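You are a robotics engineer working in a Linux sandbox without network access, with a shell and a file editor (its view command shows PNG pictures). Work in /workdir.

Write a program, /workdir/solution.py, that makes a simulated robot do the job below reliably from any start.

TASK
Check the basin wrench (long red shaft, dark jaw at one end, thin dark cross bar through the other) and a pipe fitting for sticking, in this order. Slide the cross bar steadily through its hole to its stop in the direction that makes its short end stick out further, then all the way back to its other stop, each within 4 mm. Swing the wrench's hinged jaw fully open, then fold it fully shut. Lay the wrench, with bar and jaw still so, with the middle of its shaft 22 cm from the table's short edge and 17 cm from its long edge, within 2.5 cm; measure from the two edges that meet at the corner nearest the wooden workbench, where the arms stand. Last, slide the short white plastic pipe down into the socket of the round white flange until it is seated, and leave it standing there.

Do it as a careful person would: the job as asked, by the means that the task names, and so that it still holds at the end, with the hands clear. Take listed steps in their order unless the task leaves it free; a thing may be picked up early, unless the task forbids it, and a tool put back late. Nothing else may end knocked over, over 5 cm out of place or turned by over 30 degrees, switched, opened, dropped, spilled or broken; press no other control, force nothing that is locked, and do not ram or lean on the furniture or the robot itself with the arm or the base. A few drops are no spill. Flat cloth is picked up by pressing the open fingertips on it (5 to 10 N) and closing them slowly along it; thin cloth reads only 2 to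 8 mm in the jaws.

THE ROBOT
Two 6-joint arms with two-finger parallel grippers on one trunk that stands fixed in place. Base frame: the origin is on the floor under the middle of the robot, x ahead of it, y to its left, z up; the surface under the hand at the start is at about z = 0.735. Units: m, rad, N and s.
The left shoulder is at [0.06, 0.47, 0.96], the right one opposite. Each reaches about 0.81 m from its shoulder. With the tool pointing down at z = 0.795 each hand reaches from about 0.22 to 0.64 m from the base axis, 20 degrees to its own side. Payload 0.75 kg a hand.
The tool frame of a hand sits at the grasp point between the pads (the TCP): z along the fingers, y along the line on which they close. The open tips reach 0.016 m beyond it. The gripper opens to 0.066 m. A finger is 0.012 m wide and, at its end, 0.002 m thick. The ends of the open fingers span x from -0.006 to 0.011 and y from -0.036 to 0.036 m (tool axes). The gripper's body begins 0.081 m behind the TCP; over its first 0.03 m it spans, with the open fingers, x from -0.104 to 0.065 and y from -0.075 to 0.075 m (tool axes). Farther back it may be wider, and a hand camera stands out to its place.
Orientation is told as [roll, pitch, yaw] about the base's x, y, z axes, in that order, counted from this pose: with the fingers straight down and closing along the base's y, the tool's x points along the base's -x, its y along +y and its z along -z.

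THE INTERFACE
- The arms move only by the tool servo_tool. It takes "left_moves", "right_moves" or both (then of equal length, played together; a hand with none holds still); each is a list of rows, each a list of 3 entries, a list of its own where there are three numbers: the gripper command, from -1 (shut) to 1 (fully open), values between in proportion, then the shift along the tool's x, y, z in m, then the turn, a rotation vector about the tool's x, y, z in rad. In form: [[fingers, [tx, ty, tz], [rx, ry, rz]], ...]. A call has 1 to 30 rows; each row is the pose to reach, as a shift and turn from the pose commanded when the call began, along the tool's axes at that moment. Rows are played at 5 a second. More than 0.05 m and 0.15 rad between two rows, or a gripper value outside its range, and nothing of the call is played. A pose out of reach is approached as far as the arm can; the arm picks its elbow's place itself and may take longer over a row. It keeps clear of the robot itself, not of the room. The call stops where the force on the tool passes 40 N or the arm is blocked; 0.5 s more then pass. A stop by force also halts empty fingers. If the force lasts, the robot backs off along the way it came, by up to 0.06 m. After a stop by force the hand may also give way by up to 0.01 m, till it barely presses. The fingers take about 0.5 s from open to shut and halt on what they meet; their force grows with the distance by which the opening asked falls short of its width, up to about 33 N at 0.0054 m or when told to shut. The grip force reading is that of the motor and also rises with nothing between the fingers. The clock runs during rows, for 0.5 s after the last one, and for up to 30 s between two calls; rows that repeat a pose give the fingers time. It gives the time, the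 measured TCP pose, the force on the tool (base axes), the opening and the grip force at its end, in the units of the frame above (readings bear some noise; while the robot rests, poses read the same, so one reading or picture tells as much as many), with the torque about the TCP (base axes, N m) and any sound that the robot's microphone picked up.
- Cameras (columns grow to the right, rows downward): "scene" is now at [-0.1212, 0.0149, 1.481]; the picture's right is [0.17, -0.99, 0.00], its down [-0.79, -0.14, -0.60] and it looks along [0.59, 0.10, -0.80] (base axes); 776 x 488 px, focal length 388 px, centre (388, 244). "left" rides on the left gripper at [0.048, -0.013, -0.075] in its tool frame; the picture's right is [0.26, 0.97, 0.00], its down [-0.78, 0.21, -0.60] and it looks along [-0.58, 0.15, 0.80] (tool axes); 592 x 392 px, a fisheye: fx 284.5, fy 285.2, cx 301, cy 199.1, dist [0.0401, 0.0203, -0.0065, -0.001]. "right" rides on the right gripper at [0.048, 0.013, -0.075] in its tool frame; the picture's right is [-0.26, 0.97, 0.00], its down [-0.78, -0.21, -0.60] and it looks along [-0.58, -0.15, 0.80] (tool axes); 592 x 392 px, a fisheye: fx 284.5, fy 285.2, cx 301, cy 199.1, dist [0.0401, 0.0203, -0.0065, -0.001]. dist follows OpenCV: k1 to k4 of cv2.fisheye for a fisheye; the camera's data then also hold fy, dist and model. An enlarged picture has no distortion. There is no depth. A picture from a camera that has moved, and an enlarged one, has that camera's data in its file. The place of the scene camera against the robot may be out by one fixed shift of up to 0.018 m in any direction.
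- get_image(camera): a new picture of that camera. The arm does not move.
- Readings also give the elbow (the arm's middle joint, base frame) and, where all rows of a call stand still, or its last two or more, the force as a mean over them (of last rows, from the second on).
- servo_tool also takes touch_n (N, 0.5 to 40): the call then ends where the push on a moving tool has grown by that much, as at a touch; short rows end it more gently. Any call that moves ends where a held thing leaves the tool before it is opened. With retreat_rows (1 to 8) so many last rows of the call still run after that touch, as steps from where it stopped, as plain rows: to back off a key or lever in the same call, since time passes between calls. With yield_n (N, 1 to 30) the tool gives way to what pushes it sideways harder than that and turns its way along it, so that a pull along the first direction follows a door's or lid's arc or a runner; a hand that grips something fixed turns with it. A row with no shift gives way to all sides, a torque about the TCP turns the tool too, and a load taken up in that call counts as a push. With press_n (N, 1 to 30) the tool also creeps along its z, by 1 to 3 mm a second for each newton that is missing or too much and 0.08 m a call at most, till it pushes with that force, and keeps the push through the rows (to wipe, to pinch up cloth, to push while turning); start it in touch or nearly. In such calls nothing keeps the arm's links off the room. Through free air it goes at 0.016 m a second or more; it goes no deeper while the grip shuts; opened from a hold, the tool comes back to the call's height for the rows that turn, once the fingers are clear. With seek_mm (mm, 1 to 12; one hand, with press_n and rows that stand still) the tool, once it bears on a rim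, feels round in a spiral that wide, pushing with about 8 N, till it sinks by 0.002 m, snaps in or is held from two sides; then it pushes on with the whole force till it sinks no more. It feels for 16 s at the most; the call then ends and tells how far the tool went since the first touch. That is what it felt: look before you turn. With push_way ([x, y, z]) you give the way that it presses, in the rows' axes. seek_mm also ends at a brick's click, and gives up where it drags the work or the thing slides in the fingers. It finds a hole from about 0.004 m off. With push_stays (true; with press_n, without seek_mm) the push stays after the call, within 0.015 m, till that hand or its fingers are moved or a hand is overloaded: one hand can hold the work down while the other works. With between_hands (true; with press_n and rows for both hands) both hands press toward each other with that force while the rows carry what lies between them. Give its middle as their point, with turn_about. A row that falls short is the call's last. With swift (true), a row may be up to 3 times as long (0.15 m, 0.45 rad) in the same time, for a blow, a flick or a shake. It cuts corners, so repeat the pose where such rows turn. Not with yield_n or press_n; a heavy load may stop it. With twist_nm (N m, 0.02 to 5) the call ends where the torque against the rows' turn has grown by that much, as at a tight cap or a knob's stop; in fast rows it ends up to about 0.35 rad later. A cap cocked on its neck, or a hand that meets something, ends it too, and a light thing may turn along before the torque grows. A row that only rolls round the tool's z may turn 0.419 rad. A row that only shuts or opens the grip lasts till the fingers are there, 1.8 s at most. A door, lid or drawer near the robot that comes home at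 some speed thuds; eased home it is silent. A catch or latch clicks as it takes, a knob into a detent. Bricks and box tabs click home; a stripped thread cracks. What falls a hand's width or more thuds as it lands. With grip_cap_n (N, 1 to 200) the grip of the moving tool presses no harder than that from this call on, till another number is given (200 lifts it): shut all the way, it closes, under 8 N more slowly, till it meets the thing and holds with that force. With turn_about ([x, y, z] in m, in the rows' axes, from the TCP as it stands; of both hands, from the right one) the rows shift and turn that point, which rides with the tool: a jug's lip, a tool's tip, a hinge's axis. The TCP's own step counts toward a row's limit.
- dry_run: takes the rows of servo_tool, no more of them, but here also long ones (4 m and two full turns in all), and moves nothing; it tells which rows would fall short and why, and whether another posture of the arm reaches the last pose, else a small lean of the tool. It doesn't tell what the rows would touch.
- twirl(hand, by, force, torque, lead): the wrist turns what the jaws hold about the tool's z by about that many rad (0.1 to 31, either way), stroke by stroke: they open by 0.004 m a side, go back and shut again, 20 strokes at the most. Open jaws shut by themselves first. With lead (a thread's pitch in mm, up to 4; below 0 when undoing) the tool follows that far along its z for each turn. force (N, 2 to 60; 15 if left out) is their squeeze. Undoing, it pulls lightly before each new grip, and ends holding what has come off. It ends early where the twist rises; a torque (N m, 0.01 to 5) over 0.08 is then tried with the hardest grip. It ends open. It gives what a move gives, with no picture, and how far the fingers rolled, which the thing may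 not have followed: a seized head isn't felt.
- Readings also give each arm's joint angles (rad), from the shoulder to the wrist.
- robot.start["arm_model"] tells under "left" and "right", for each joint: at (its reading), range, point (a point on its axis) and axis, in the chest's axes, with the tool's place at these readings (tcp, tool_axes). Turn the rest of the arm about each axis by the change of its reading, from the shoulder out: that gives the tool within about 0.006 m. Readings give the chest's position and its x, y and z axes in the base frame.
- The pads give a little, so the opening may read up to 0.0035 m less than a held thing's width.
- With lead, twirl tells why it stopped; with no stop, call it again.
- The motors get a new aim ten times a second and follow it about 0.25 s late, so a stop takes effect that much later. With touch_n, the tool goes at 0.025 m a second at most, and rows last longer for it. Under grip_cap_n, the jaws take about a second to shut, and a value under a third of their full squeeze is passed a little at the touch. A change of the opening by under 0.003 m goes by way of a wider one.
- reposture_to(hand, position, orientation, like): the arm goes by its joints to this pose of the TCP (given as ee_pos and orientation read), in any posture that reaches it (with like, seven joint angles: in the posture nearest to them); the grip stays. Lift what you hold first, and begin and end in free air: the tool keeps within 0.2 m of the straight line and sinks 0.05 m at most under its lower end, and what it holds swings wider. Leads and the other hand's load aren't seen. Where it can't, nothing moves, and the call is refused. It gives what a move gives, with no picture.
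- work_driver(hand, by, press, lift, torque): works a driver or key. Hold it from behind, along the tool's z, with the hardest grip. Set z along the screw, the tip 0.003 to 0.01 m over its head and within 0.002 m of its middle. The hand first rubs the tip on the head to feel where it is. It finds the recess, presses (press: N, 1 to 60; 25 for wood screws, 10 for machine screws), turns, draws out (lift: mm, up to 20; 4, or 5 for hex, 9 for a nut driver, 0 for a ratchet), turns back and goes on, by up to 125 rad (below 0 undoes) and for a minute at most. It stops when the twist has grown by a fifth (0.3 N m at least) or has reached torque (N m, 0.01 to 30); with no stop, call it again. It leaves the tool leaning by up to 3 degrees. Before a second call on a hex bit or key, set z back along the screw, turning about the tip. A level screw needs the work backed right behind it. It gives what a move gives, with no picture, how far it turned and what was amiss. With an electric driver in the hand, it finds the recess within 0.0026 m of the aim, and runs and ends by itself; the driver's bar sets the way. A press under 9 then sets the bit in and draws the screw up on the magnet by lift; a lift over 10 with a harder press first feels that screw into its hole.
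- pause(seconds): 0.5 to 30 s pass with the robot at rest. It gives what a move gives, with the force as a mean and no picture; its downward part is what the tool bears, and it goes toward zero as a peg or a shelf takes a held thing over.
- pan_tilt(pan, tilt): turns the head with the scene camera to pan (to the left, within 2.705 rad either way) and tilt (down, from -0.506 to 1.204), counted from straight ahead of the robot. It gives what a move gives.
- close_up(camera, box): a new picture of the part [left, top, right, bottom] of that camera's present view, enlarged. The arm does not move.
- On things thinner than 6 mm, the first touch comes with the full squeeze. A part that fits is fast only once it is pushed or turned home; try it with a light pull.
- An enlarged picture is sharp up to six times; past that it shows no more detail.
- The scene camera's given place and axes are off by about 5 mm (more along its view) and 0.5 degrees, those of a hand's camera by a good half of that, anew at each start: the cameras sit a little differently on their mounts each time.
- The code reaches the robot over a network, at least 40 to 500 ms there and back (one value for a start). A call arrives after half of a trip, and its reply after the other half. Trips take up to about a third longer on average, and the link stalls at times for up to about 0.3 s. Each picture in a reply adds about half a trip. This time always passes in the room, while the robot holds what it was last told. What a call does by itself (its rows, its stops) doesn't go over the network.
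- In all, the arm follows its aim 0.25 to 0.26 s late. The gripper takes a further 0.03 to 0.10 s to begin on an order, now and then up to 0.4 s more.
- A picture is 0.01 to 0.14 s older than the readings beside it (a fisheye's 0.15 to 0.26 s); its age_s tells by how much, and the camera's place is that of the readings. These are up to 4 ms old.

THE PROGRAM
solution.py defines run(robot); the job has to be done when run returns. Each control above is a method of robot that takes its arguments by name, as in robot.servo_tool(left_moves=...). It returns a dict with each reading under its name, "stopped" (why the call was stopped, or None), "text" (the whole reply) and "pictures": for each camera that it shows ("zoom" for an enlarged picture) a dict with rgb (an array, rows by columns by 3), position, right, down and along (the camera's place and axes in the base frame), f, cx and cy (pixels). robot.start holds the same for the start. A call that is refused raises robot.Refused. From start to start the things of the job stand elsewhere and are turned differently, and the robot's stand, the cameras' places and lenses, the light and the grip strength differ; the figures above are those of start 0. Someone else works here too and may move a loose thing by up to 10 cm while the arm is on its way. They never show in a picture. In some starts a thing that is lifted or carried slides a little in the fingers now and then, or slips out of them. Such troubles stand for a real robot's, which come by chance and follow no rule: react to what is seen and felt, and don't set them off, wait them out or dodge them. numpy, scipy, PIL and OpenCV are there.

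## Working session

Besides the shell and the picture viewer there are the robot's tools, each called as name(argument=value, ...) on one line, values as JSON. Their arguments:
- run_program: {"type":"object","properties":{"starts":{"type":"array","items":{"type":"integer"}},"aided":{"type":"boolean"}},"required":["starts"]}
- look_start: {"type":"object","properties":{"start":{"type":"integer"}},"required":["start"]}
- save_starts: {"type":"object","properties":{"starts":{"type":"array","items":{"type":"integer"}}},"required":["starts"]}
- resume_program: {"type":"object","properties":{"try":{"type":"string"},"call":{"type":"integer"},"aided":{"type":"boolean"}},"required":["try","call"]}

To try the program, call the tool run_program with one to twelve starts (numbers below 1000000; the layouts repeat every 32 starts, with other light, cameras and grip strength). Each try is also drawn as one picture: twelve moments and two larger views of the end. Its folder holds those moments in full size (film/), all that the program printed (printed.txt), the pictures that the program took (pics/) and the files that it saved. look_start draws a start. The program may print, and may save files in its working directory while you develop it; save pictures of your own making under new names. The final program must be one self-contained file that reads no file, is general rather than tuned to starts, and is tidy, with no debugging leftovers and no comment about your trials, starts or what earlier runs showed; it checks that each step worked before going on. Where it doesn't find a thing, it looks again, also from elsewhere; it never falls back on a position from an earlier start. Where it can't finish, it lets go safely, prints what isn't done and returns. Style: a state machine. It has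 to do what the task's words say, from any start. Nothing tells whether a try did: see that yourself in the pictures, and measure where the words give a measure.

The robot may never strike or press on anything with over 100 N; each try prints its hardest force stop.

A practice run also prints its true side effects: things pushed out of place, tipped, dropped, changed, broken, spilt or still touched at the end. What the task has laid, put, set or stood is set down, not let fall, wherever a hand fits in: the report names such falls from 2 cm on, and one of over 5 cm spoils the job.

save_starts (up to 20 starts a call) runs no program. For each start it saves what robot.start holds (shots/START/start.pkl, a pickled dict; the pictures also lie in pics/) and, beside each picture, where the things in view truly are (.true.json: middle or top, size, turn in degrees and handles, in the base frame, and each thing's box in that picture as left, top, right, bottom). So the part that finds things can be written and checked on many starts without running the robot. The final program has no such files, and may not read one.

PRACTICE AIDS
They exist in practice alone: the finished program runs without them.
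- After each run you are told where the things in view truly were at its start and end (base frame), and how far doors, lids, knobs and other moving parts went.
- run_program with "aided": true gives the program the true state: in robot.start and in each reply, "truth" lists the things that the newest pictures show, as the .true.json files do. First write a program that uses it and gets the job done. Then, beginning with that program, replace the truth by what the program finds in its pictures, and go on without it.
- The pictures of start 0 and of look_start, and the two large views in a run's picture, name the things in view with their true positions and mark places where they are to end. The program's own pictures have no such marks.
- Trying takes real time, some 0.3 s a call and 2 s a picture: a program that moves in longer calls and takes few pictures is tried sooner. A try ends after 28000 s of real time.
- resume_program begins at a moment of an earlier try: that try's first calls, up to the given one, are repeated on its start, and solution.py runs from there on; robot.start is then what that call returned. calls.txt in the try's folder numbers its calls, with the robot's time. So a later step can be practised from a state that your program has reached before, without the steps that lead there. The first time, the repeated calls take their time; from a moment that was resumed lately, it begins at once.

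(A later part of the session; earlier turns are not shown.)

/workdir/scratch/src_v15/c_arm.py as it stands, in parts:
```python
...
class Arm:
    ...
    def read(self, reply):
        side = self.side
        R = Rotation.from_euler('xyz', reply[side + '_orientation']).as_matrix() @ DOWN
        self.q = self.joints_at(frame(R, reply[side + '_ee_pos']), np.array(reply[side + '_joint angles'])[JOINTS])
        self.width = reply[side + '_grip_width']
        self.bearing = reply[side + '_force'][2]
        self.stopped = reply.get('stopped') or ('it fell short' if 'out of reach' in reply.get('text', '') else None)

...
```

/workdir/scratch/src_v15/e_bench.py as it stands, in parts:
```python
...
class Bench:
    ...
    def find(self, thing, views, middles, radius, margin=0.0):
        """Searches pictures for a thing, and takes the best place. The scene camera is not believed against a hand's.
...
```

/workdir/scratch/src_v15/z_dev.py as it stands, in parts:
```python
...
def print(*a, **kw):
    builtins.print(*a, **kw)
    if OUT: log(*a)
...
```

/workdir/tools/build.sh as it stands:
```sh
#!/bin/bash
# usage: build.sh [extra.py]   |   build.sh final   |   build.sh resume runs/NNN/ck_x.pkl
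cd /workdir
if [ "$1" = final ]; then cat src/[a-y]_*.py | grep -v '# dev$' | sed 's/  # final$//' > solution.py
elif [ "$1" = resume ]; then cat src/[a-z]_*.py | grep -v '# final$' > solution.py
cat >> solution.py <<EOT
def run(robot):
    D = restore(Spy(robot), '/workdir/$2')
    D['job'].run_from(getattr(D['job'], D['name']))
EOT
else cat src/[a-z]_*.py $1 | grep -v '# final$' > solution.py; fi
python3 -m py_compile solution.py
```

```bash
cd /workdir && python3 - <<'E'
import glob,re
n=0
for f in sorted(glob.glob('runs/0[5-9]*/out.txt')):
    L=open(f).read().split('\n'); last=None; lp=None
    for l in L:
        if '   parts' in l: lp=l
        if l.startswith('=='):
            s=l.split()[1]
            if s=='slide_bar_back' and last!=s: n+=1
            if s==last and s in('slide_bar_out','slide_bar_back','swing_jaw'): print(f[5:-8], re.sub(r'\| P.*','',l), lp[lp.find('slide'):])
            last=s
print(n)
E
```

```text
055_start222 == slide_bar_out W 358,105,745 y47 t0 | 0.03 | -0.0  slide 25.9 jaw 0.4 0.4 0.0
055_start222 == slide_bar_out W 362,105,745 y49 t0 | 0.03 | 0.5  slide 26.0 jaw 0.4 0.4 0.0
055_start223 == slide_bar_out W 345,66,745 y47 t0 | 0.0298 | 0.1  slide 25.1 jaw 2.1 4.9 1.0
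055_start232 == slide_bar_out W 390,76,745 y48 t0 | 0.0275 | 0.2  slide 27.6 jaw 0.1 0.1 0.0
058_start258 == slide_bar_out W 361,169,745 y59 t0 | 0.03 | 0.3  slide 26.2 jaw 0.2 0.2 0.0
058_start258 == slide_bar_out W 364,163,745 y61 t0 | 0.03 | 0.3  slide 26.1 jaw 0.2 0.2 0.0
058_start273 == slide_bar_out W 360,59,745 y48 t0 | 0.03 | -0.0  slide 25.7 jaw -0.5 -0.5 0.0
067_start417 == swing_jaw W 379,135,745 y73 t0 | 0.0005 | 0.0  slide 5.8 jaw -4.5 -2.1 0.61
067_start420 == slide_bar_out W 388,182,745 y60 t0 | 0.03 | 0.6  slide 25.8 jaw -0.8 -0.8 0.0
072_start447 == slide_bar_out W 371,64,745 y47 t0 | 0.0216 | 0.1  slide 17.6 jaw 0.8 0.8 0.0
072_start447 == slide_bar_out W 376,64,745 y49 t0 | 0.0269 | 0.1  slide 27.5 jaw 0.8 0.8 0.0
072_start448 == slide_bar_back W 380,55,745 y48 t0 | 0.0035 | 0.9  slide 3.7 jaw -0.5 -0.5 0.0
076_start430 == slide_bar_out W 381,114,745 y48 t0 | 0.0276 | -0.0  slide 27.6 jaw -0.3 -0.3 0.0
085_start482 == slide_bar_out W 366,168,745 y60 t0 | 0.03 | 0.7  slide 21.7 jaw 0.3 0.3 0.0
092_start536 == slide_bar_out W 398,135,745 y50 t0 | 0.03 | 0.7  slide 26.1 jaw -0.5 -0.5 0.0
092_start536 == slide_bar_out W 404,145,745 y53 t0 | 0.03 | 0.7  slide 26.7 jaw -0.5 -0.5 0.0
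159
```

```bash
cd /workdir && tools/build.sh final && cp solution.py scratch/final_v16.py && rm -rf scratch/src_v16 && cp -r src scratch/src_v16 && python3 tools/unused.py | head -7
```

```text
unused {}
undefined ['trouble']
local unused merit {'view'}
local unused adopt {'views'}
local unused merit {'view'}
local unused on_table {'yaws'}
191     L = np.log(cv2.GaussianBlur(rgb.astype(np.float32), (0, 0), 1.0) + 6)
```

run_program(starts=[541,542,543,544,545,546,547,548,549,550,551,552])

```text
start 541: the program ran to its end; ended at 418 s after 226 calls; force stops 0; side effects: none; picture: runs/093_start541/film.png
truly, at the start (base frame, m): wrench cross bar middle [0.251, 0.031, 0.744], slid to 0.008 (shut 0.0, open 0.03); wrench jaw middle [0.47, 0.198, 0.746], turned to 0.2 degrees (shut 0.0, open 60.0); basin wrench middle [0.362, 0.103, 0.745], turned 46.0 degrees; white pipe stub middle [0.355, -0.075, 0.746], turned 178.0 degrees; socket flange middle [0.462, 0.016, 0.751], turned 108.0 degrees; bagged supply tube middle [0.379, 0.251, 0.745], turned 43.0 degrees; brad box middle [0.604, 0.317, 0.746], turned 108.0 degrees; large roller wheel middle [0.537, 0.104, 0.747], turned to 0.7 degrees (shut 0.0, open 360.0); solder spool middle [0.681, 0.29, 0.756], turned 5.0 degrees; spline roller middle [0.625, 0.099, 0.747], turned -3.0 degrees; rubber stopper middle [0.574, -0.202, 0.746], turned 45.0 degrees; torpedo level middle [0.683, 0.198, 0.747], turned 136.0 degrees; steel coupler middle [0.604, -0.177, 0.744], turned 45.0 degrees; midget wrench pouch middle [0.622, 0.021, 0.738], turned 44.0 degrees; rubber washer middle [0.623, -0.156, 0.74], turned 45.0 degrees; large screwdriver middle [0.639, 0.158, 0.748], turned 153.0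 degrees
truly, at the end (base frame, m): wrench cross bar middle [0.304, -0.025, 0.744], slid to 0.0003 (shut 0.0, open 0.03); wrench jaw middle [0.514, 0.154, 0.746], turned to 0.0 degrees (shut 0.0, open 60.0); basin wrench middle [0.414, 0.051, 0.745], turned 51.0 degrees; white pipe stub middle [0.467, 0.015, 0.796], turned 102.0 degrees; socket flange middle [0.466, 0.015, 0.751], turned 108.0 degrees; bagged supply tube middle [0.379, 0.251, 0.745], turned 43.0 degrees
truly, parts that move: wrench cross bar slides from 0 (shut) to 30 (open) mm: 8 at the start, -0 to 29.4 on the way, 0.3 at the end; wrench jaw turns from 0 (shut) to 60 (open) degrees: 0.2 at the start, -0 to 60 on the way, 0 at the end; large roller wheel turns from 0 (shut) to 360 (open) degrees: 0.7 at the start, 0.7 to 0.7 on the way, 0.7 at the end; small roller wheel turns from 0 (shut) to 360 (open) degrees: 0.4 at the start, 0.4 to 0.4 on the way, 0.4 at the end; left tool box latch turns from 0 (shut) to 100 (open) degrees: 84 at the start, 84 to 84 on the way, 84 at the end
The job is done.

start 542: the program ran to its end; ended at 346 s after 187 calls; force stops 0; side effects: none; picture: runs/093_start542/film.png
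truly, at the start (base frame, m): wrench cross bar middle [0.245, 0.032, 0.744], slid to 0.008 (shut 0.0, open 0.03); wrench jaw middle [0.464, 0.199, 0.746], turned to 0.2 degrees (shut 0.0, open 60.0); basin wrench middle [0.355, 0.104, 0.745], turned 46.0 degrees; white pipe stub middle [0.382, -0.068, 0.746], turned 14.0 degrees; socket flange middle [0.476, 0.062, 0.751], turned -45.0 degrees; bagged supply tube middle [0.344, 0.286, 0.745], turned 43.0 degrees; large roller wheel middle [0.501, 0.14, 0.747], turned to 0.7 degrees (shut 0.0, open 360.0); brad box middle [0.569, 0.353, 0.746], turned 108.0 degrees; rubber eraser block middle [0.517, -0.142, 0.747], turned 35.0 degrees; square key middle [0.544, -0.14, 0.742], turned -56.0 degrees; spline roller middle [0.59, 0.135, 0.747], turned -3.0 degrees; solder spool middle [0.645, 0.325, 0.756], turned 5.0 degrees; rubber stopper middle [0.539, -0.167, 0.746], turned 45.0 degrees; torpedo level middle [0.647, 0.234, 0.747], turned 136.0 degrees; brass slug middle [0.565, -0.121, 0.741], turned 45.0 degrees; carpenter pencil middle [0.569, -0.104, 0.741], turned 27.0 degrees
truly, at the end (base frame, m): wrench cross bar middle [0.278, -0.016, 0.744], slid to 0.0005 (shut 0.0, open 0.03); wrench jaw middle [0.467, 0.187, 0.746], turned to -0.0 degrees (shut 0.0, open 60.0); basin wrench middle [0.379, 0.072, 0.745], turned 58.0 degrees; white pipe stub middle [0.484, 0.072, 0.796], turned -60.0 degrees; socket flange middle [0.484, 0.072, 0.751], turned -49.0 degrees; bagged supply tube middle [0.344, 0.286, 0.745], turned 43.0 degrees
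truly, parts that move: wrench cross bar slides from 0 (shut) to 30 (open) mm: 8 at the start, -0 to 30 on the way, 0.5 at the end; wrench jaw turns from 0 (shut) to 60 (open) degrees: 0.2 at the start, -0 to 60 on the way, -0 at the end; large roller wheel turns from 0 (shut) to 360 (open) degrees: 0.7 at the start, 0.7 to 0.7 on the way, 0.7 at the end; left tool box latch turns from 0 (shut) to 100 (open) degrees: 84 at the start, 84 to 84 on the way, 84 at the end; small roller wheel turns from 0 (shut) to 360 (open) degrees: 0.4 at the start, 0.4 to 0.4 on the way, 0.4 at the end
The job is done.

start 543: the program ran to its end; ended at 505 s after 244 calls; force stops 0; side effects: none; picture: runs/093_start543/film.png
truly, at the start (base frame, m): wrench cross bar middle [0.284, 0.058, 0.744], slid to 0.008 (shut 0.0, open 0.03); wrench jaw middle [0.503, 0.224, 0.746], turned to 0.2 degrees (shut 0.0, open 60.0); basin wrench middle [0.395, 0.129, 0.745], turned 46.0 degrees; white pipe stub middle [0.494, -0.069, 0.746], turned -35.0 degrees; socket flange middle [0.511, 0.026, 0.751], turned -45.0 degrees; bagged supply tube middle [0.379, 0.251, 0.745], turned 43.0 degrees; brad box middle [0.604, 0.317, 0.746], turned 108.0 degrees; large roller wheel middle [0.537, 0.104, 0.747], turned to 0.7 degrees (shut 0.0, open 360.0); rubber eraser block middle [0.552, -0.177, 0.747], turned 35.0 degrees; square key middle [0.58, -0.175, 0.742], turned -56.0 degrees; midget wrench pouch middle [0.622, 0.021, 0.738], turned 44.0 degrees; carpenter pencil middle [0.604, -0.139, 0.741], turned 27.0 degrees; rubber stopper middle [0.574, -0.202, 0.746], turned 45.0 degrees; solder spool middle [0.681, 0.29, 0.756], turned 5.0 degrees; steel coupler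 middle [0.604, -0.177, 0.744], turned 45.0 degrees; spline roller middle [0.625, 0.099, 0.747], turned -3.0 degrees
truly, at the end (base frame, m): wrench cross bar middle [0.367, -0.084, 0.744], slid to 0.0003 (shut 0.0, open 0.03); wrench jaw middle [0.443, 0.182, 0.746], turned to 0.0 degrees (shut 0.0, open 60.0); basin wrench middle [0.417, 0.04, 0.745], turned 85.0 degrees; white pipe stub middle [0.517, 0.018, 0.796], turned -154.0 degrees; socket flange middle [0.516, 0.018, 0.751], turned -44.0 degrees; bagged supply tube middle [0.379, 0.251, 0.745], turned 43.0 degrees
truly, parts that move: wrench cross bar slides from 0 (shut) to 30 (open) mm: 8 at the start, -0 to 30 on the way, 0.3 at the end; wrench jaw turns from 0 (shut) to 60 (open) degrees: 0.2 at the start, 0 to 60 on the way, 0 at the end; large roller wheel turns from 0 (shut) to 360 (open) degrees: 0.7 at the start, 0.7 to 0.7 on the way, 0.7 at the end; small roller wheel turns from 0 (shut) to 360 (open) degrees: 0.4 at the start, 0.4 to 0.4 on the way, 0.4 at the end
Trouble: the basin wrench is not where it was
The job is done.

start 544: the program ran to its end; ended at 475 s after 245 calls; force stops 0; side effects: none; picture: runs/093_start544/film.png
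truly, at the start (base frame, m): wrench cross bar middle [0.262, -0.024, 0.744], slid to 0.008 (shut 0.0, open 0.03); wrench jaw middle [0.481, 0.143, 0.746], turned to 0.2 degrees (shut 0.0, open 60.0); basin wrench middle [0.373, 0.048, 0.745], turned 46.0 degrees; white pipe stub middle [0.425, -0.033, 0.746], turned -32.0 degrees; socket flange middle [0.511, 0.026, 0.751], turned -45.0 degrees; bagged supply tube middle [0.379, 0.251, 0.745], turned 43.0 degrees; brad box middle [0.604, 0.317, 0.746], turned 108.0 degrees; large roller wheel middle [0.537, 0.104, 0.747], turned to 0.7 degrees (shut 0.0, open 360.0); solder spool middle [0.681, 0.29, 0.756], turned 5.0 degrees; spline roller middle [0.625, 0.099, 0.747], turned -3.0 degrees; torpedo level middle [0.683, 0.198, 0.747], turned 136.0 degrees; rubber eraser block middle [0.552, -0.177, 0.747], turned 35.0 degrees; large screwdriver middle [0.639, 0.158, 0.748], turned 153.0 degrees; square key middle [0.58, -0.175, 0.742], turned -56.0 degrees; rubber stopper middle [0.574, -0.202, 0.746], turned 45.0 degrees; dark nut middle [0.588, -0.166, 0.741], turned 45.0 degrees
truly, at the end (base frame, m): wrench cross bar middle [0.425, -0.094, 0.744], slid to 0.0003 (shut 0.0, open 0.03); wrench jaw middle [0.38, 0.178, 0.746], turned to 0.1 degrees (shut 0.0, open 60.0); basin wrench middle [0.417, 0.039, 0.745], turned 110.0 degrees; white pipe stub middle [0.512, 0.023, 0.796], turned -105.0 degrees; socket flange middle [0.512, 0.023, 0.751], turned -45.0 degrees; bagged supply tube middle [0.379, 0.251, 0.745], turned 43.0 degrees
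truly, parts that move: wrench cross bar slides from 0 (shut) to 30 (open) mm: 8 at the start, -0 to 30 on the way, 0.3 at the end; wrench jaw turns from 0 (shut) to 60 (open) degrees: 0.2 at the start, -0 to 60 on the way, 0.1 at the end; large roller wheel turns from 0 (shut) to 360 (open) degrees: 0.7 at the start, 0.7 to 0.7 on the way, 0.7 at the end; small roller wheel turns from 0 (shut) to 360 (open) degrees: 0.4 at the start, 0.4 to 0.4 on the way, 0.4 at the end
The job is done.

start 545: the program ran to its end; ended at 447 s after 261 calls; force stops 0; side effects: none; picture: runs/093_start545/film.png
truly, at the start (base frame, m): wrench cross bar middle [0.243, 0.091, 0.744], slid to 0.008 (shut 0.0, open 0.03); wrench jaw middle [0.462, 0.258, 0.746], turned to 0.2 degrees (shut 0.0, open 60.0); basin wrench middle [0.353, 0.162, 0.745], turned 46.0 degrees; white pipe stub middle [0.358, -0.076, 0.746], turned 89.0 degrees; socket flange middle [0.419, 0.059, 0.751], turned 163.0 degrees; bagged supply tube middle [0.344, 0.286, 0.745], turned 43.0 degrees; rubber eraser block middle [0.517, -0.142, 0.747], turned 35.0 degrees; large roller wheel middle [0.501, 0.14, 0.747], turned to 0.7 degrees (shut 0.0, open 360.0); square key middle [0.544, -0.14, 0.742], turned -56.0 degrees; dark nut middle [0.552, -0.13, 0.741], turned 45.0 degrees; carpenter pencil middle [0.569, -0.104, 0.741], turned 27.0 degrees; rubber stopper middle [0.539, -0.167, 0.746], turned 45.0 degrees; brass slug middle [0.565, -0.121, 0.741], turned 45.0 degrees; steel coupler middle [0.569, -0.141, 0.744], turned 45.0 degrees; midget wrench pouch middle [0.587, 0.056, 0.738], turned 44.0 degrees; rubber washer middle [0.587, -0.12, 0.74], turned 45.0 degrees
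truly, at the end (base frame, m): wrench cross bar middle [0.271, -0.007, 0.744], slid to 0.0 (shut 0.0, open 0.03); wrench jaw middle [0.469, 0.187, 0.746], turned to -0.0 degrees (shut 0.0, open 60.0); basin wrench middle [0.376, 0.076, 0.745], turned 55.0 degrees; folding table top [0.742, -0.106, 0.735], turned -45.0 degrees; white pipe stub middle [0.44, 0.055, 0.796], turned -117.0 degrees; socket flange middle [0.44, 0.055, 0.751], turned 162.0 degrees; bagged supply tube middle [0.344, 0.286, 0.745], turned 43.0 degrees; brad box middle [0.569, 0.353, 0.746], turned 108.0 degrees
truly, parts that move: wrench cross bar slides from 0 (shut) to 30 (open) mm: 8 at the start, -0 to 30 on the way, 0 at the end; wrench jaw turns from 0 (shut) to 60 (open) degrees: 0.2 at the start, -0 to 60 on the way, -0 at the end; large roller wheel turns from 0 (shut) to 360 (open) degrees: 0.7 at the start, 0.7 to 0.7 on the way, 0.7 at the end; left tool box latch turns from 0 (shut) to 100 (open) degrees: 84 at the start, 84 to 84 on the way, 84 at the end; small roller wheel turns from 0 (shut) to 360 (open) degrees: 0.4 at the start, 0.4 to 0.4 on the way, 0.4 at the end
Trouble: the pipe has tipped in the fingers
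The job is done.

start 546: the program ran to its end; ended at 416 s after 258 calls; force stops 0; side effects: none; picture: runs/093_start546/film.png
truly, at the start (base frame, m): wrench cross bar middle [0.25, 0.102, 0.744], slid to 0.008 (shut 0.0, open 0.03); wrench jaw middle [0.469, 0.269, 0.746], turned to 0.2 degrees (shut 0.0, open 60.0); basin wrench middle [0.36, 0.174, 0.745], turned 46.0 degrees; white pipe stub middle [0.423, -0.058, 0.746], turned -161.0 degrees; socket flange middle [0.419, 0.078, 0.751], turned -48.0 degrees; bagged supply tube middle [0.344, 0.286, 0.745], turned 43.0 degrees; brad box middle [0.569, 0.353, 0.746], turned 108.0 degrees; large roller wheel middle [0.501, 0.14, 0.747], turned to 0.7 degrees (shut 0.0, open 360.0); solder spool middle [0.645, 0.325, 0.756], turned 5.0 degrees; rubber eraser block middle [0.517, -0.142, 0.747], turned 35.0 degrees; square key middle [0.544, -0.14, 0.742], turned -56.0 degrees; rubber stopper middle [0.539, -0.167, 0.746], turned 45.0 degrees; carpenter pencil middle [0.569, -0.103, 0.741], turned 27.0 degrees; brass slug middle [0.565, -0.121, 0.741], turned 45.0 degrees; torpedo level middle [0.647, 0.234, 0.747], turned 136.0 degrees; steel coupler middle [0.569, -0.141, 0.744], turned 45.0 degrees
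truly, at the end (base frame, m): wrench cross bar middle [0.276, -0.005, 0.744], slid to 0.0007 (shut 0.0, open 0.03); wrench jaw middle [0.471, 0.191, 0.746], turned to 0.0 degrees (shut 0.0, open 60.0); basin wrench middle [0.379, 0.08, 0.745], turned 56.0 degrees; folding table top [0.743, -0.106, 0.735], turned -45.0 degrees; white pipe stub middle [0.449, 0.068, 0.796], turned 112.0 degrees; socket flange middle [0.449, 0.067, 0.751], turned -48.0 degrees; bagged supply tube middle [0.344, 0.286, 0.745], turned 43.0 degrees
truly, parts that move: wrench cross bar slides from 0 (shut) to 30 (open) mm: 8 at the start, -0 to 30 on the way, 0.7 at the end; wrench jaw turns from 0 (shut) to 60 (open) degrees: 0.2 at the start, 0 to 60 on the way, 0 at the end; large roller wheel turns from 0 (shut) to 360 (open) degrees: 0.7 at the start, 0.7 to 0.7 on the way, 0.7 at the end; left tool box latch turns from 0 (shut) to 100 (open) degrees: 84 at the start, 84 to 84 on the way, 84 at the end; small roller wheel turns from 0 (shut) to 360 (open) degrees: 0.4 at the start, 0.4 to 0.4 on the way, 0.4 at the end
Trouble: the left arm was stopped: stopped in row 10 (left hand): the held thing left the tool; the commanded pose is now the measured one
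The job is done.

start 547: the program ran to its end; ended at 514 s after 244 calls; force stops 0; side effects: none; picture: runs/093_start547/film.png
truly, at the start (base frame, m): wrench cross bar middle [0.299, 0.085, 0.745], slid to 0.008 (shut 0.0, open 0.03); wrench jaw middle [0.518, 0.252, 0.746], turned to 0.2 degrees (shut 0.0, open 60.0); basin wrench middle [0.41, 0.156, 0.745], turned 46.0 degrees; white pipe stub middle [0.429, -0.156, 0.746], turned 11.0 degrees; socket flange middle [0.436, 0.045, 0.751], turned 44.0 degrees; bagged supply tube middle [0.379, 0.251, 0.745], turned 43.0 degrees; rubber eraser block middle [0.552, -0.177, 0.747], turned 35.0 degrees; brad box middle [0.604, 0.317, 0.746], turned 108.0 degrees; large roller wheel middle [0.536, 0.103, 0.747], turned to 0.8 degrees (shut 0.0, open 360.0); square key middle [0.58, -0.175, 0.742], turned -56.0 degrees; rubber stopper middle [0.574, -0.202, 0.746], turned 45.0 degrees; dark nut middle [0.588, -0.166, 0.741], turned 45.0 degrees; carpenter pencil middle [0.604, -0.139, 0.741], turned 27.0 degrees; brass slug middle [0.6, -0.157, 0.741], turned 45.0 degrees; steel coupler middle [0.604, -0.177, 0.744], turned 45.0 degrees; rubber washer middle [0.623, -0.156, 0.74], turned 45.0 degrees
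truly, at the end (base frame, m): wrench cross bar middle [0.407, -0.097, 0.744], slid to 0.0002 (shut 0.0, open 0.03); wrench jaw middle [0.375, 0.178, 0.746], turned to -0.0 degrees (shut 0.0, open 60.0); basin wrench middle [0.406, 0.037, 0.745], turned 107.0 degrees; folding table top [0.778, -0.141, 0.735], turned -45.0 degrees; white pipe stub middle [0.47, 0.064, 0.796], turned -61.0 degrees; socket flange middle [0.471, 0.064, 0.751], turned 42.0 degrees; bagged supply tube middle [0.379, 0.251, 0.745], turned 43.0 degrees
truly, parts that move: wrench cross bar slides from 0 (shut) to 30 (open) mm: 8 at the start, -0 to 30 on the way, 0.2 at the end; wrench jaw turns from 0 (shut) to 60 (open) degrees: 0.2 at the start, -0 to 60 on the way, -0 at the end; large roller wheel turns from 0 (shut) to 360 (open) degrees: 0.8 at the start, 0.8 to 0.8 on the way, 0.8 at the end; small roller wheel turns from 0 (shut) to 360 (open) degrees: 0.1 at the start, 0.1 to 0.1 on the way, 0.1 at the end; left tool box latch turns from 0 (shut) to 100 (open) degrees: 84 at the start, 84 to 84 on the way, 84 at the end
Trouble: the basin wrench is not where it was
The job is done.

start 548: the program ran to its end; ended at 406 s after 222 calls; force stops 0; side effects: none; picture: runs/093_start548/film.png
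truly, at the start (base frame, m): wrench cross bar middle [0.232, 0.001, 0.744], slid to 0.008 (shut 0.0, open 0.03); wrench jaw middle [0.451, 0.168, 0.746], turned to 0.2 degrees (shut 0.0, open 60.0); basin wrench middle [0.343, 0.072, 0.745], turned 46.0 degrees; white pipe stub middle [0.368, -0.037, 0.746], turned 60.0 degrees; socket flange middle [0.447, 0.071, 0.751], turned 38.0 degrees; bagged supply tube middle [0.344, 0.286, 0.745], turned 43.0 degrees; rubber eraser block middle [0.517, -0.142, 0.747], turned 35.0 degrees; brad box middle [0.569, 0.353, 0.746], turned 108.0 degrees; square key middle [0.544, -0.14, 0.742], turned -56.0 degrees; rubber stopper middle [0.539, -0.167, 0.746], turned 45.0 degrees; dark nut middle [0.552, -0.13, 0.741], turned 45.0 degrees; brass slug middle [0.565, -0.121, 0.741], turned 45.0 degrees; carpenter pencil middle [0.569, -0.104, 0.741], turned 27.0 degrees; steel coupler middle [0.569, -0.141, 0.744], turned 45.0 degrees; large roller wheel middle [0.501, 0.14, 0.747], turned to 0.7 degrees (shut 0.0, open 360.0); rubber washer middle [0.587, -0.12, 0.74], turned 45.0 degrees
truly, at the end (base frame, m): wrench cross bar middle [0.267, -0.008, 0.744], slid to 0.0002 (shut 0.0, open 0.03); wrench jaw middle [0.469, 0.181, 0.746], turned to -0.0 degrees (shut 0.0, open 60.0); basin wrench middle [0.374, 0.072, 0.745], turned 54.0 degrees; folding table top [0.742, -0.106, 0.735], turned -45.0 degrees; white pipe stub middle [0.448, 0.067, 0.796], turned 64.0 degrees; socket flange middle [0.448, 0.067, 0.751], turned 38.0 degrees; bagged supply tube middle [0.344, 0.286, 0.745], turned 43.0 degrees; brad box middle [0.569, 0.353, 0.746], turned 108.0 degrees
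truly, parts that move: wrench cross bar slides from 0 (shut) to 30 (open) mm: 8 at the start, -0 to 30 on the way, 0.2 at the end; wrench jaw turns from 0 (shut) to 60 (open) degrees: 0.2 at the start, 0 to 60 on the way, -0 at the end; large roller wheel turns from 0 (shut) to 360 (open) degrees: 0.7 at the start, 0.7 to 0.7 on the way, 0.7 at the end; left tool box latch turns from 0 (shut) to 100 (open) degrees: 84 at the start, 84 to 84 on the way, 84 at the end; small roller wheel turns from 0 (shut) to 360 (open) degrees: 0.4 at the start, 0.4 to 0.4 on the way, 0.4 at the end
Trouble: the basin wrench is not where it was
The job is done.

start 549: the program ran to its end; ended at 509 s after 313 calls; force stops 0; side effects: none; picture: runs/093_start549/film.png
truly, at the start (base frame, m): wrench cross bar middle [0.248, -0.08, 0.744], slid to 0.008 (shut 0.0, open 0.03); wrench jaw middle [0.52, -0.117, 0.746], turned to 0.2 degrees (shut 0.0, open 60.0); basin wrench middle [0.376, -0.108, 0.745], turned 1.0 degrees; folding table top [0.45, -0.6, 0.735], turned -90.0 degrees; white pipe stub middle [0.252, -0.333, 0.746], turned -4.0 degrees; socket flange middle [0.38, -0.293, 0.751], turned -90.0 degrees; midget wrench pouch middle [0.455, -0.375, 0.738], turned -1.0 degrees; amber screwdriver middle [0.399, -0.454, 0.751], turned -179.0 degrees; large roller wheel middle [0.453, -0.256, 0.747], turned to 0.7 degrees (shut 0.0, open 360.0); spline roller middle [0.512, -0.322, 0.747], turned -48.0 degrees; small socket middle [0.502, -0.45, 0.75], turned 0.0 degrees; half-inch wrench middle [0.458, -0.467, 0.741], turned 0.0 degrees; thin wrench middle [0.455, -0.479, 0.745], turned -4.0 degrees; bagged supply tube middle [0.445, -0.041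, 0.745], turned -2.0 degrees; carpenter pencil middle [0.329, -0.475, 0.741], turned -18.0 degrees; large socket middle [0.349, -0.501, 0.748], turned 0.0 degrees
truly, at the end (base frame, m): wrench cross bar middle [0.201, -0.181, 0.744], slid to 0.0002 (shut 0.0, open 0.03); wrench jaw middle [0.476, -0.205, 0.746], turned to -0.0 degrees (shut 0.0, open 60.0); basin wrench middle [0.332, -0.206, 0.745], turned 6.0 degrees; folding table top [0.45, -0.6, 0.735], turned -90.0 degrees; white pipe stub middle [0.38, -0.29, 0.796], turned 36.0 degrees; socket flange middle [0.38, -0.29, 0.751], turned -88.0 degrees; left tool box latch middle [0.207, -0.785, 0.924], turned to 84.0 degrees (shut 0.0, open 100.0); steel coupler middle [0.302, -0.502, 0.744], turned 0.0 degrees; large socket middle [0.349, -0.501, 0.748], turned 0.0 degrees; rubber stopper middle [0.263, -0.499, 0.746], turned 0.0 degrees; wooden dowel middle [0.292, -0.591, 0.741], turned -2.0 degrees; pocket screwdriver middle [0.333, -0.607, 0.744], turned -4.0 degrees; rubber washer middle [0.33, -0.5, 0.74], turned 0.0 degrees; brass slug middle [0.314, -0.485, 0.741], turned 0.0 degrees; rubber eraser block middle [0.265, -0.466, 0.747], turned -10.0 degrees; parts dish middle [0.322, -0.765, 0.83], turned 1.0 degrees
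truly, parts that move: wrench cross bar slides from 0 (shut) to 30 (open) mm: 8 at the start, -0 to 30 on the way, 0.2 at the end; wrench jaw turns from 0 (shut) to 60 (open) degrees: 0.2 at the start, 0 to 60 on the way, -0 at the end; large roller wheel turns from 0 (shut) to 360 (open) degrees: 0.7 at the start, 0.7 to 0.7 on the way, 0.7 at the end; left tool box latch turns from 0 (shut) to 100 (open) degrees: 84 at the start, 84 to 84 on the way, 84 at the end; small roller wheel turns from 0 (shut) to 360 (open) degrees: 0.4 at the start, 0.4 to 0.4 on the way, 0.4 at the end
The job is done.

start 550: the program ran to its end; ended at 360 s after 191 calls; force stops 0; side effects: none; picture: runs/093_start550/film.png
truly, at the start (base frame, m): wrench cross bar middle [0.255, 0.067, 0.744], slid to 0.008 (shut 0.0, open 0.03); wrench jaw middle [0.474, 0.234, 0.746], turned to 0.2 degrees (shut 0.0, open 60.0); basin wrench middle [0.365, 0.139, 0.745], turned 46.0 degrees; white pipe stub middle [0.414, -0.105, 0.746], turned 50.0 degrees; socket flange middle [0.47, 0.03, 0.751], turned -49.0 degrees; bagged supply tube middle [0.379, 0.251, 0.745], turned 43.0 degrees; large roller wheel middle [0.537, 0.104, 0.747], turned to 0.7 degrees (shut 0.0, open 360.0); rubber eraser block middle [0.552, -0.177, 0.747], turned 35.0 degrees; square key middle [0.58, -0.175, 0.742], turned -56.0 degrees; brad box middle [0.604, 0.317, 0.746], turned 108.0 degrees; rubber stopper middle [0.574, -0.202, 0.746], turned 45.0 degrees; carpenter pencil middle [0.604, -0.139, 0.741], turned 27.0 degrees; brass slug middle [0.6, -0.157, 0.741], turned 45.0 degrees; midget wrench pouch middle [0.622, 0.021, 0.738], turned 44.0 degrees; steel coupler middle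 [0.604, -0.177, 0.744], turned 45.0 degrees; rubber washer middle [0.623, -0.156, 0.74], turned 45.0 degrees
truly, at the end (base frame, m): wrench cross bar middle [0.33, -0.061, 0.744], slid to 0.0003 (shut 0.0, open 0.03); wrench jaw middle [0.471, 0.177, 0.746], turned to 0.2 degrees (shut 0.0, open 60.0); basin wrench middle [0.409, 0.046, 0.745], turned 70.0 degrees; folding table top [0.778, -0.141, 0.735], turned -45.0 degrees; white pipe stub middle [0.475, 0.03, 0.796], turned -57.0 degrees; socket flange middle [0.475, 0.03, 0.751], turned -48.0 degrees; bagged supply tube middle [0.379, 0.251, 0.745], turned 43.0 degrees
truly, parts that move: wrench cross bar slides from 0 (shut) to 30 (open) mm: 8 at the start, -0 to 30 on the way, 0.3 at the end; wrench jaw turns from 0 (shut) to 60 (open) degrees: 0.2 at the start, -0 to 60 on the way, 0.2 at the end; large roller wheel turns from 0 (shut) to 360 (open) degrees: 0.7 at the start, 0.7 to 0.7 on the way, 0.7 at the end; small roller wheel turns from 0 (shut) to 360 (open) degrees: 0.4 at the start, 0.4 to 0.4 on the way, 0.4 at the end; left tool box latch turns from 0 (shut) to 100 (open) degrees: 84 at the start, 84 to 84 on the way, 84 at the end
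Trouble: the basin wrench is not where it was
The job is done.

start 551: the program ran to its end; ended at 535 s after 248 calls; force stops 0; side effects: none; picture: runs/093_start551/film.png
truly, at the start (base frame, m): wrench cross bar middle [0.241, -0.01, 0.744], slid to 0.008 (shut 0.0, open 0.03); wrench jaw middle [0.46, 0.157, 0.746], turned to 0.2 degrees (shut 0.0, open 60.0); basin wrench middle [0.352, 0.062, 0.745], turned 46.0 degrees; white pipe stub middle [0.412, -0.135, 0.746], turned 87.0 degrees; socket flange middle [0.453, 0.021, 0.751], turned 133.0 degrees; bagged supply tube middle [0.379, 0.251, 0.745], turned 43.0 degrees; large roller wheel middle [0.537, 0.104, 0.747], turned to 0.7 degrees (shut 0.0, open 360.0); brad box middle [0.604, 0.317, 0.746], turned 108.0 degrees; spline roller middle [0.625, 0.099, 0.747], turned -3.0 degrees; rubber stopper middle [0.574, -0.202, 0.746], turned 45.0 degrees; carpenter pencil middle [0.604, -0.139, 0.741], turned 27.0 degrees; solder spool middle [0.681, 0.29, 0.756], turned 5.0 degrees; torpedo level middle [0.683, 0.198, 0.747], turned 136.0 degrees; steel coupler middle [0.604, -0.177, 0.744], turned 45.0 degrees; midget wrench pouch middle [0.622, 0.021, 0.738], turned 44.0 degrees; large screwdriver middle [0.639, 0.158, 0.748], turned 153.0 degrees
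truly, at the end (base frame, m): wrench cross bar middle [0.314, -0.042, 0.744], slid to 0.0 (shut 0.0, open 0.03); wrench jaw middle [0.504, 0.159, 0.746], turned to 0.1 degrees (shut 0.0, open 60.0); basin wrench middle [0.415, 0.045, 0.745], turned 57.0 degrees; folding table top [0.778, -0.141, 0.735], turned -45.0 degrees; white pipe stub middle [0.473, 0.012, 0.796], turned -62.0 degrees; socket flange middle [0.473, 0.012, 0.751], turned 132.0 degrees; bagged supply tube middle [0.379, 0.251, 0.745], turned 43.0 degrees
truly, parts that move: wrench cross bar slides from 0 (shut) to 30 (open) mm: 8 at the start, 0 to 30 on the way, 0 at the end; wrench jaw turns from 0 (shut) to 60 (open) degrees: 0.2 at the start, 0 to 60 on the way, 0.1 at the end; large roller wheel turns from 0 (shut) to 360 (open) degrees: 0.7 at the start, 0.7 to 0.7 on the way, 0.7 at the end; small roller wheel turns from 0 (shut) to 360 (open) degrees: 0.4 at the start, 0.4 to 0.4 on the way, 0.4 at the end; left tool box latch turns from 0 (shut) to 100 (open) degrees: 84 at the start, 84 to 84 on the way, 84 at the end
The job is done.

start 552: the program ran to its end; ended at 373 s after 185 calls; force stops 0; side effects: none; picture: runs/093_start552/film.png
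truly, at the start (base frame, m): wrench cross bar middle [0.275, 0.003, 0.744], slid to 0.008 (shut 0.0, open 0.03); wrench jaw middle [0.494, 0.17, 0.746], turned to 0.2 degrees (shut 0.0, open 60.0); basin wrench middle [0.386, 0.075, 0.745], turned 46.0 degrees; white pipe stub middle [0.456, -0.203, 0.746], turned 134.0 degrees; socket flange middle [0.462, 0.019, 0.751], turned 44.0 degrees; bagged supply tube middle [0.379, 0.251, 0.745], turned 43.0 degrees; brad box middle [0.604, 0.318, 0.746], turned 108.0 degrees; large roller wheel middle [0.537, 0.104, 0.747], turned to 0.7 degrees (shut 0.0, open 360.0); solder spool middle [0.681, 0.29, 0.756], turned 5.0 degrees; torpedo level middle [0.683, 0.199, 0.747], turned 136.0 degrees; spline roller middle [0.625, 0.1, 0.747], turned -3.0 degrees; large screwdriver middle [0.639, 0.158, 0.748], turned 153.0 degrees; rubber eraser block middle [0.552, -0.177, 0.747], turned 35.0 degrees; bagged drain plug middle [0.765, 0.21, 0.775], turned -45.0 degrees; midget wrench pouch middle [0.622, 0.021, 0.738], turned 44.0 degrees; square key middle [0.58, -0.175, 0.742], turned -56.0 degrees
truly, at the end (base frame, m): wrench cross bar middle [0.31, -0.044, 0.744], slid to 0.0003 (shut 0.0, open 0.03); wrench jaw middle [0.497, 0.16, 0.746], turned to 0.5 degrees (shut 0.0, open 60.0); basin wrench middle [0.41, 0.044, 0.745], turned 58.0 degrees; white pipe stub middle [0.469, 0.016, 0.796], turned 101.0 degrees; socket flange middle [0.469, 0.016, 0.751], turned 44.0 degrees; bagged supply tube middle [0.379, 0.251, 0.745], turned 43.0 degrees
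truly, parts that move: wrench cross bar slides from 0 (shut) to 30 (open) mm: 8 at the start, -0 to 30 on the way, 0.3 at the end; wrench jaw turns from 0 (shut) to 60 (open) degrees: 0.2 at the start, -0 to 60 on the way, 0.5 at the end; large roller wheel turns from 0 (shut) to 360 (open) degrees: 0.7 at the start, 0.7 to 0.7 on the way, 0.7 at the end; small roller wheel turns from 0 (shut) to 360 (open) degrees: 0.4 at the start, 0.4 to 0.4 on the way, 0.4 at the end; left tool box latch turns from 0 (shut) to 100 (open) degrees: 84 at the start, 84 to 84 on the way, 84 at the end
The job is done.
```

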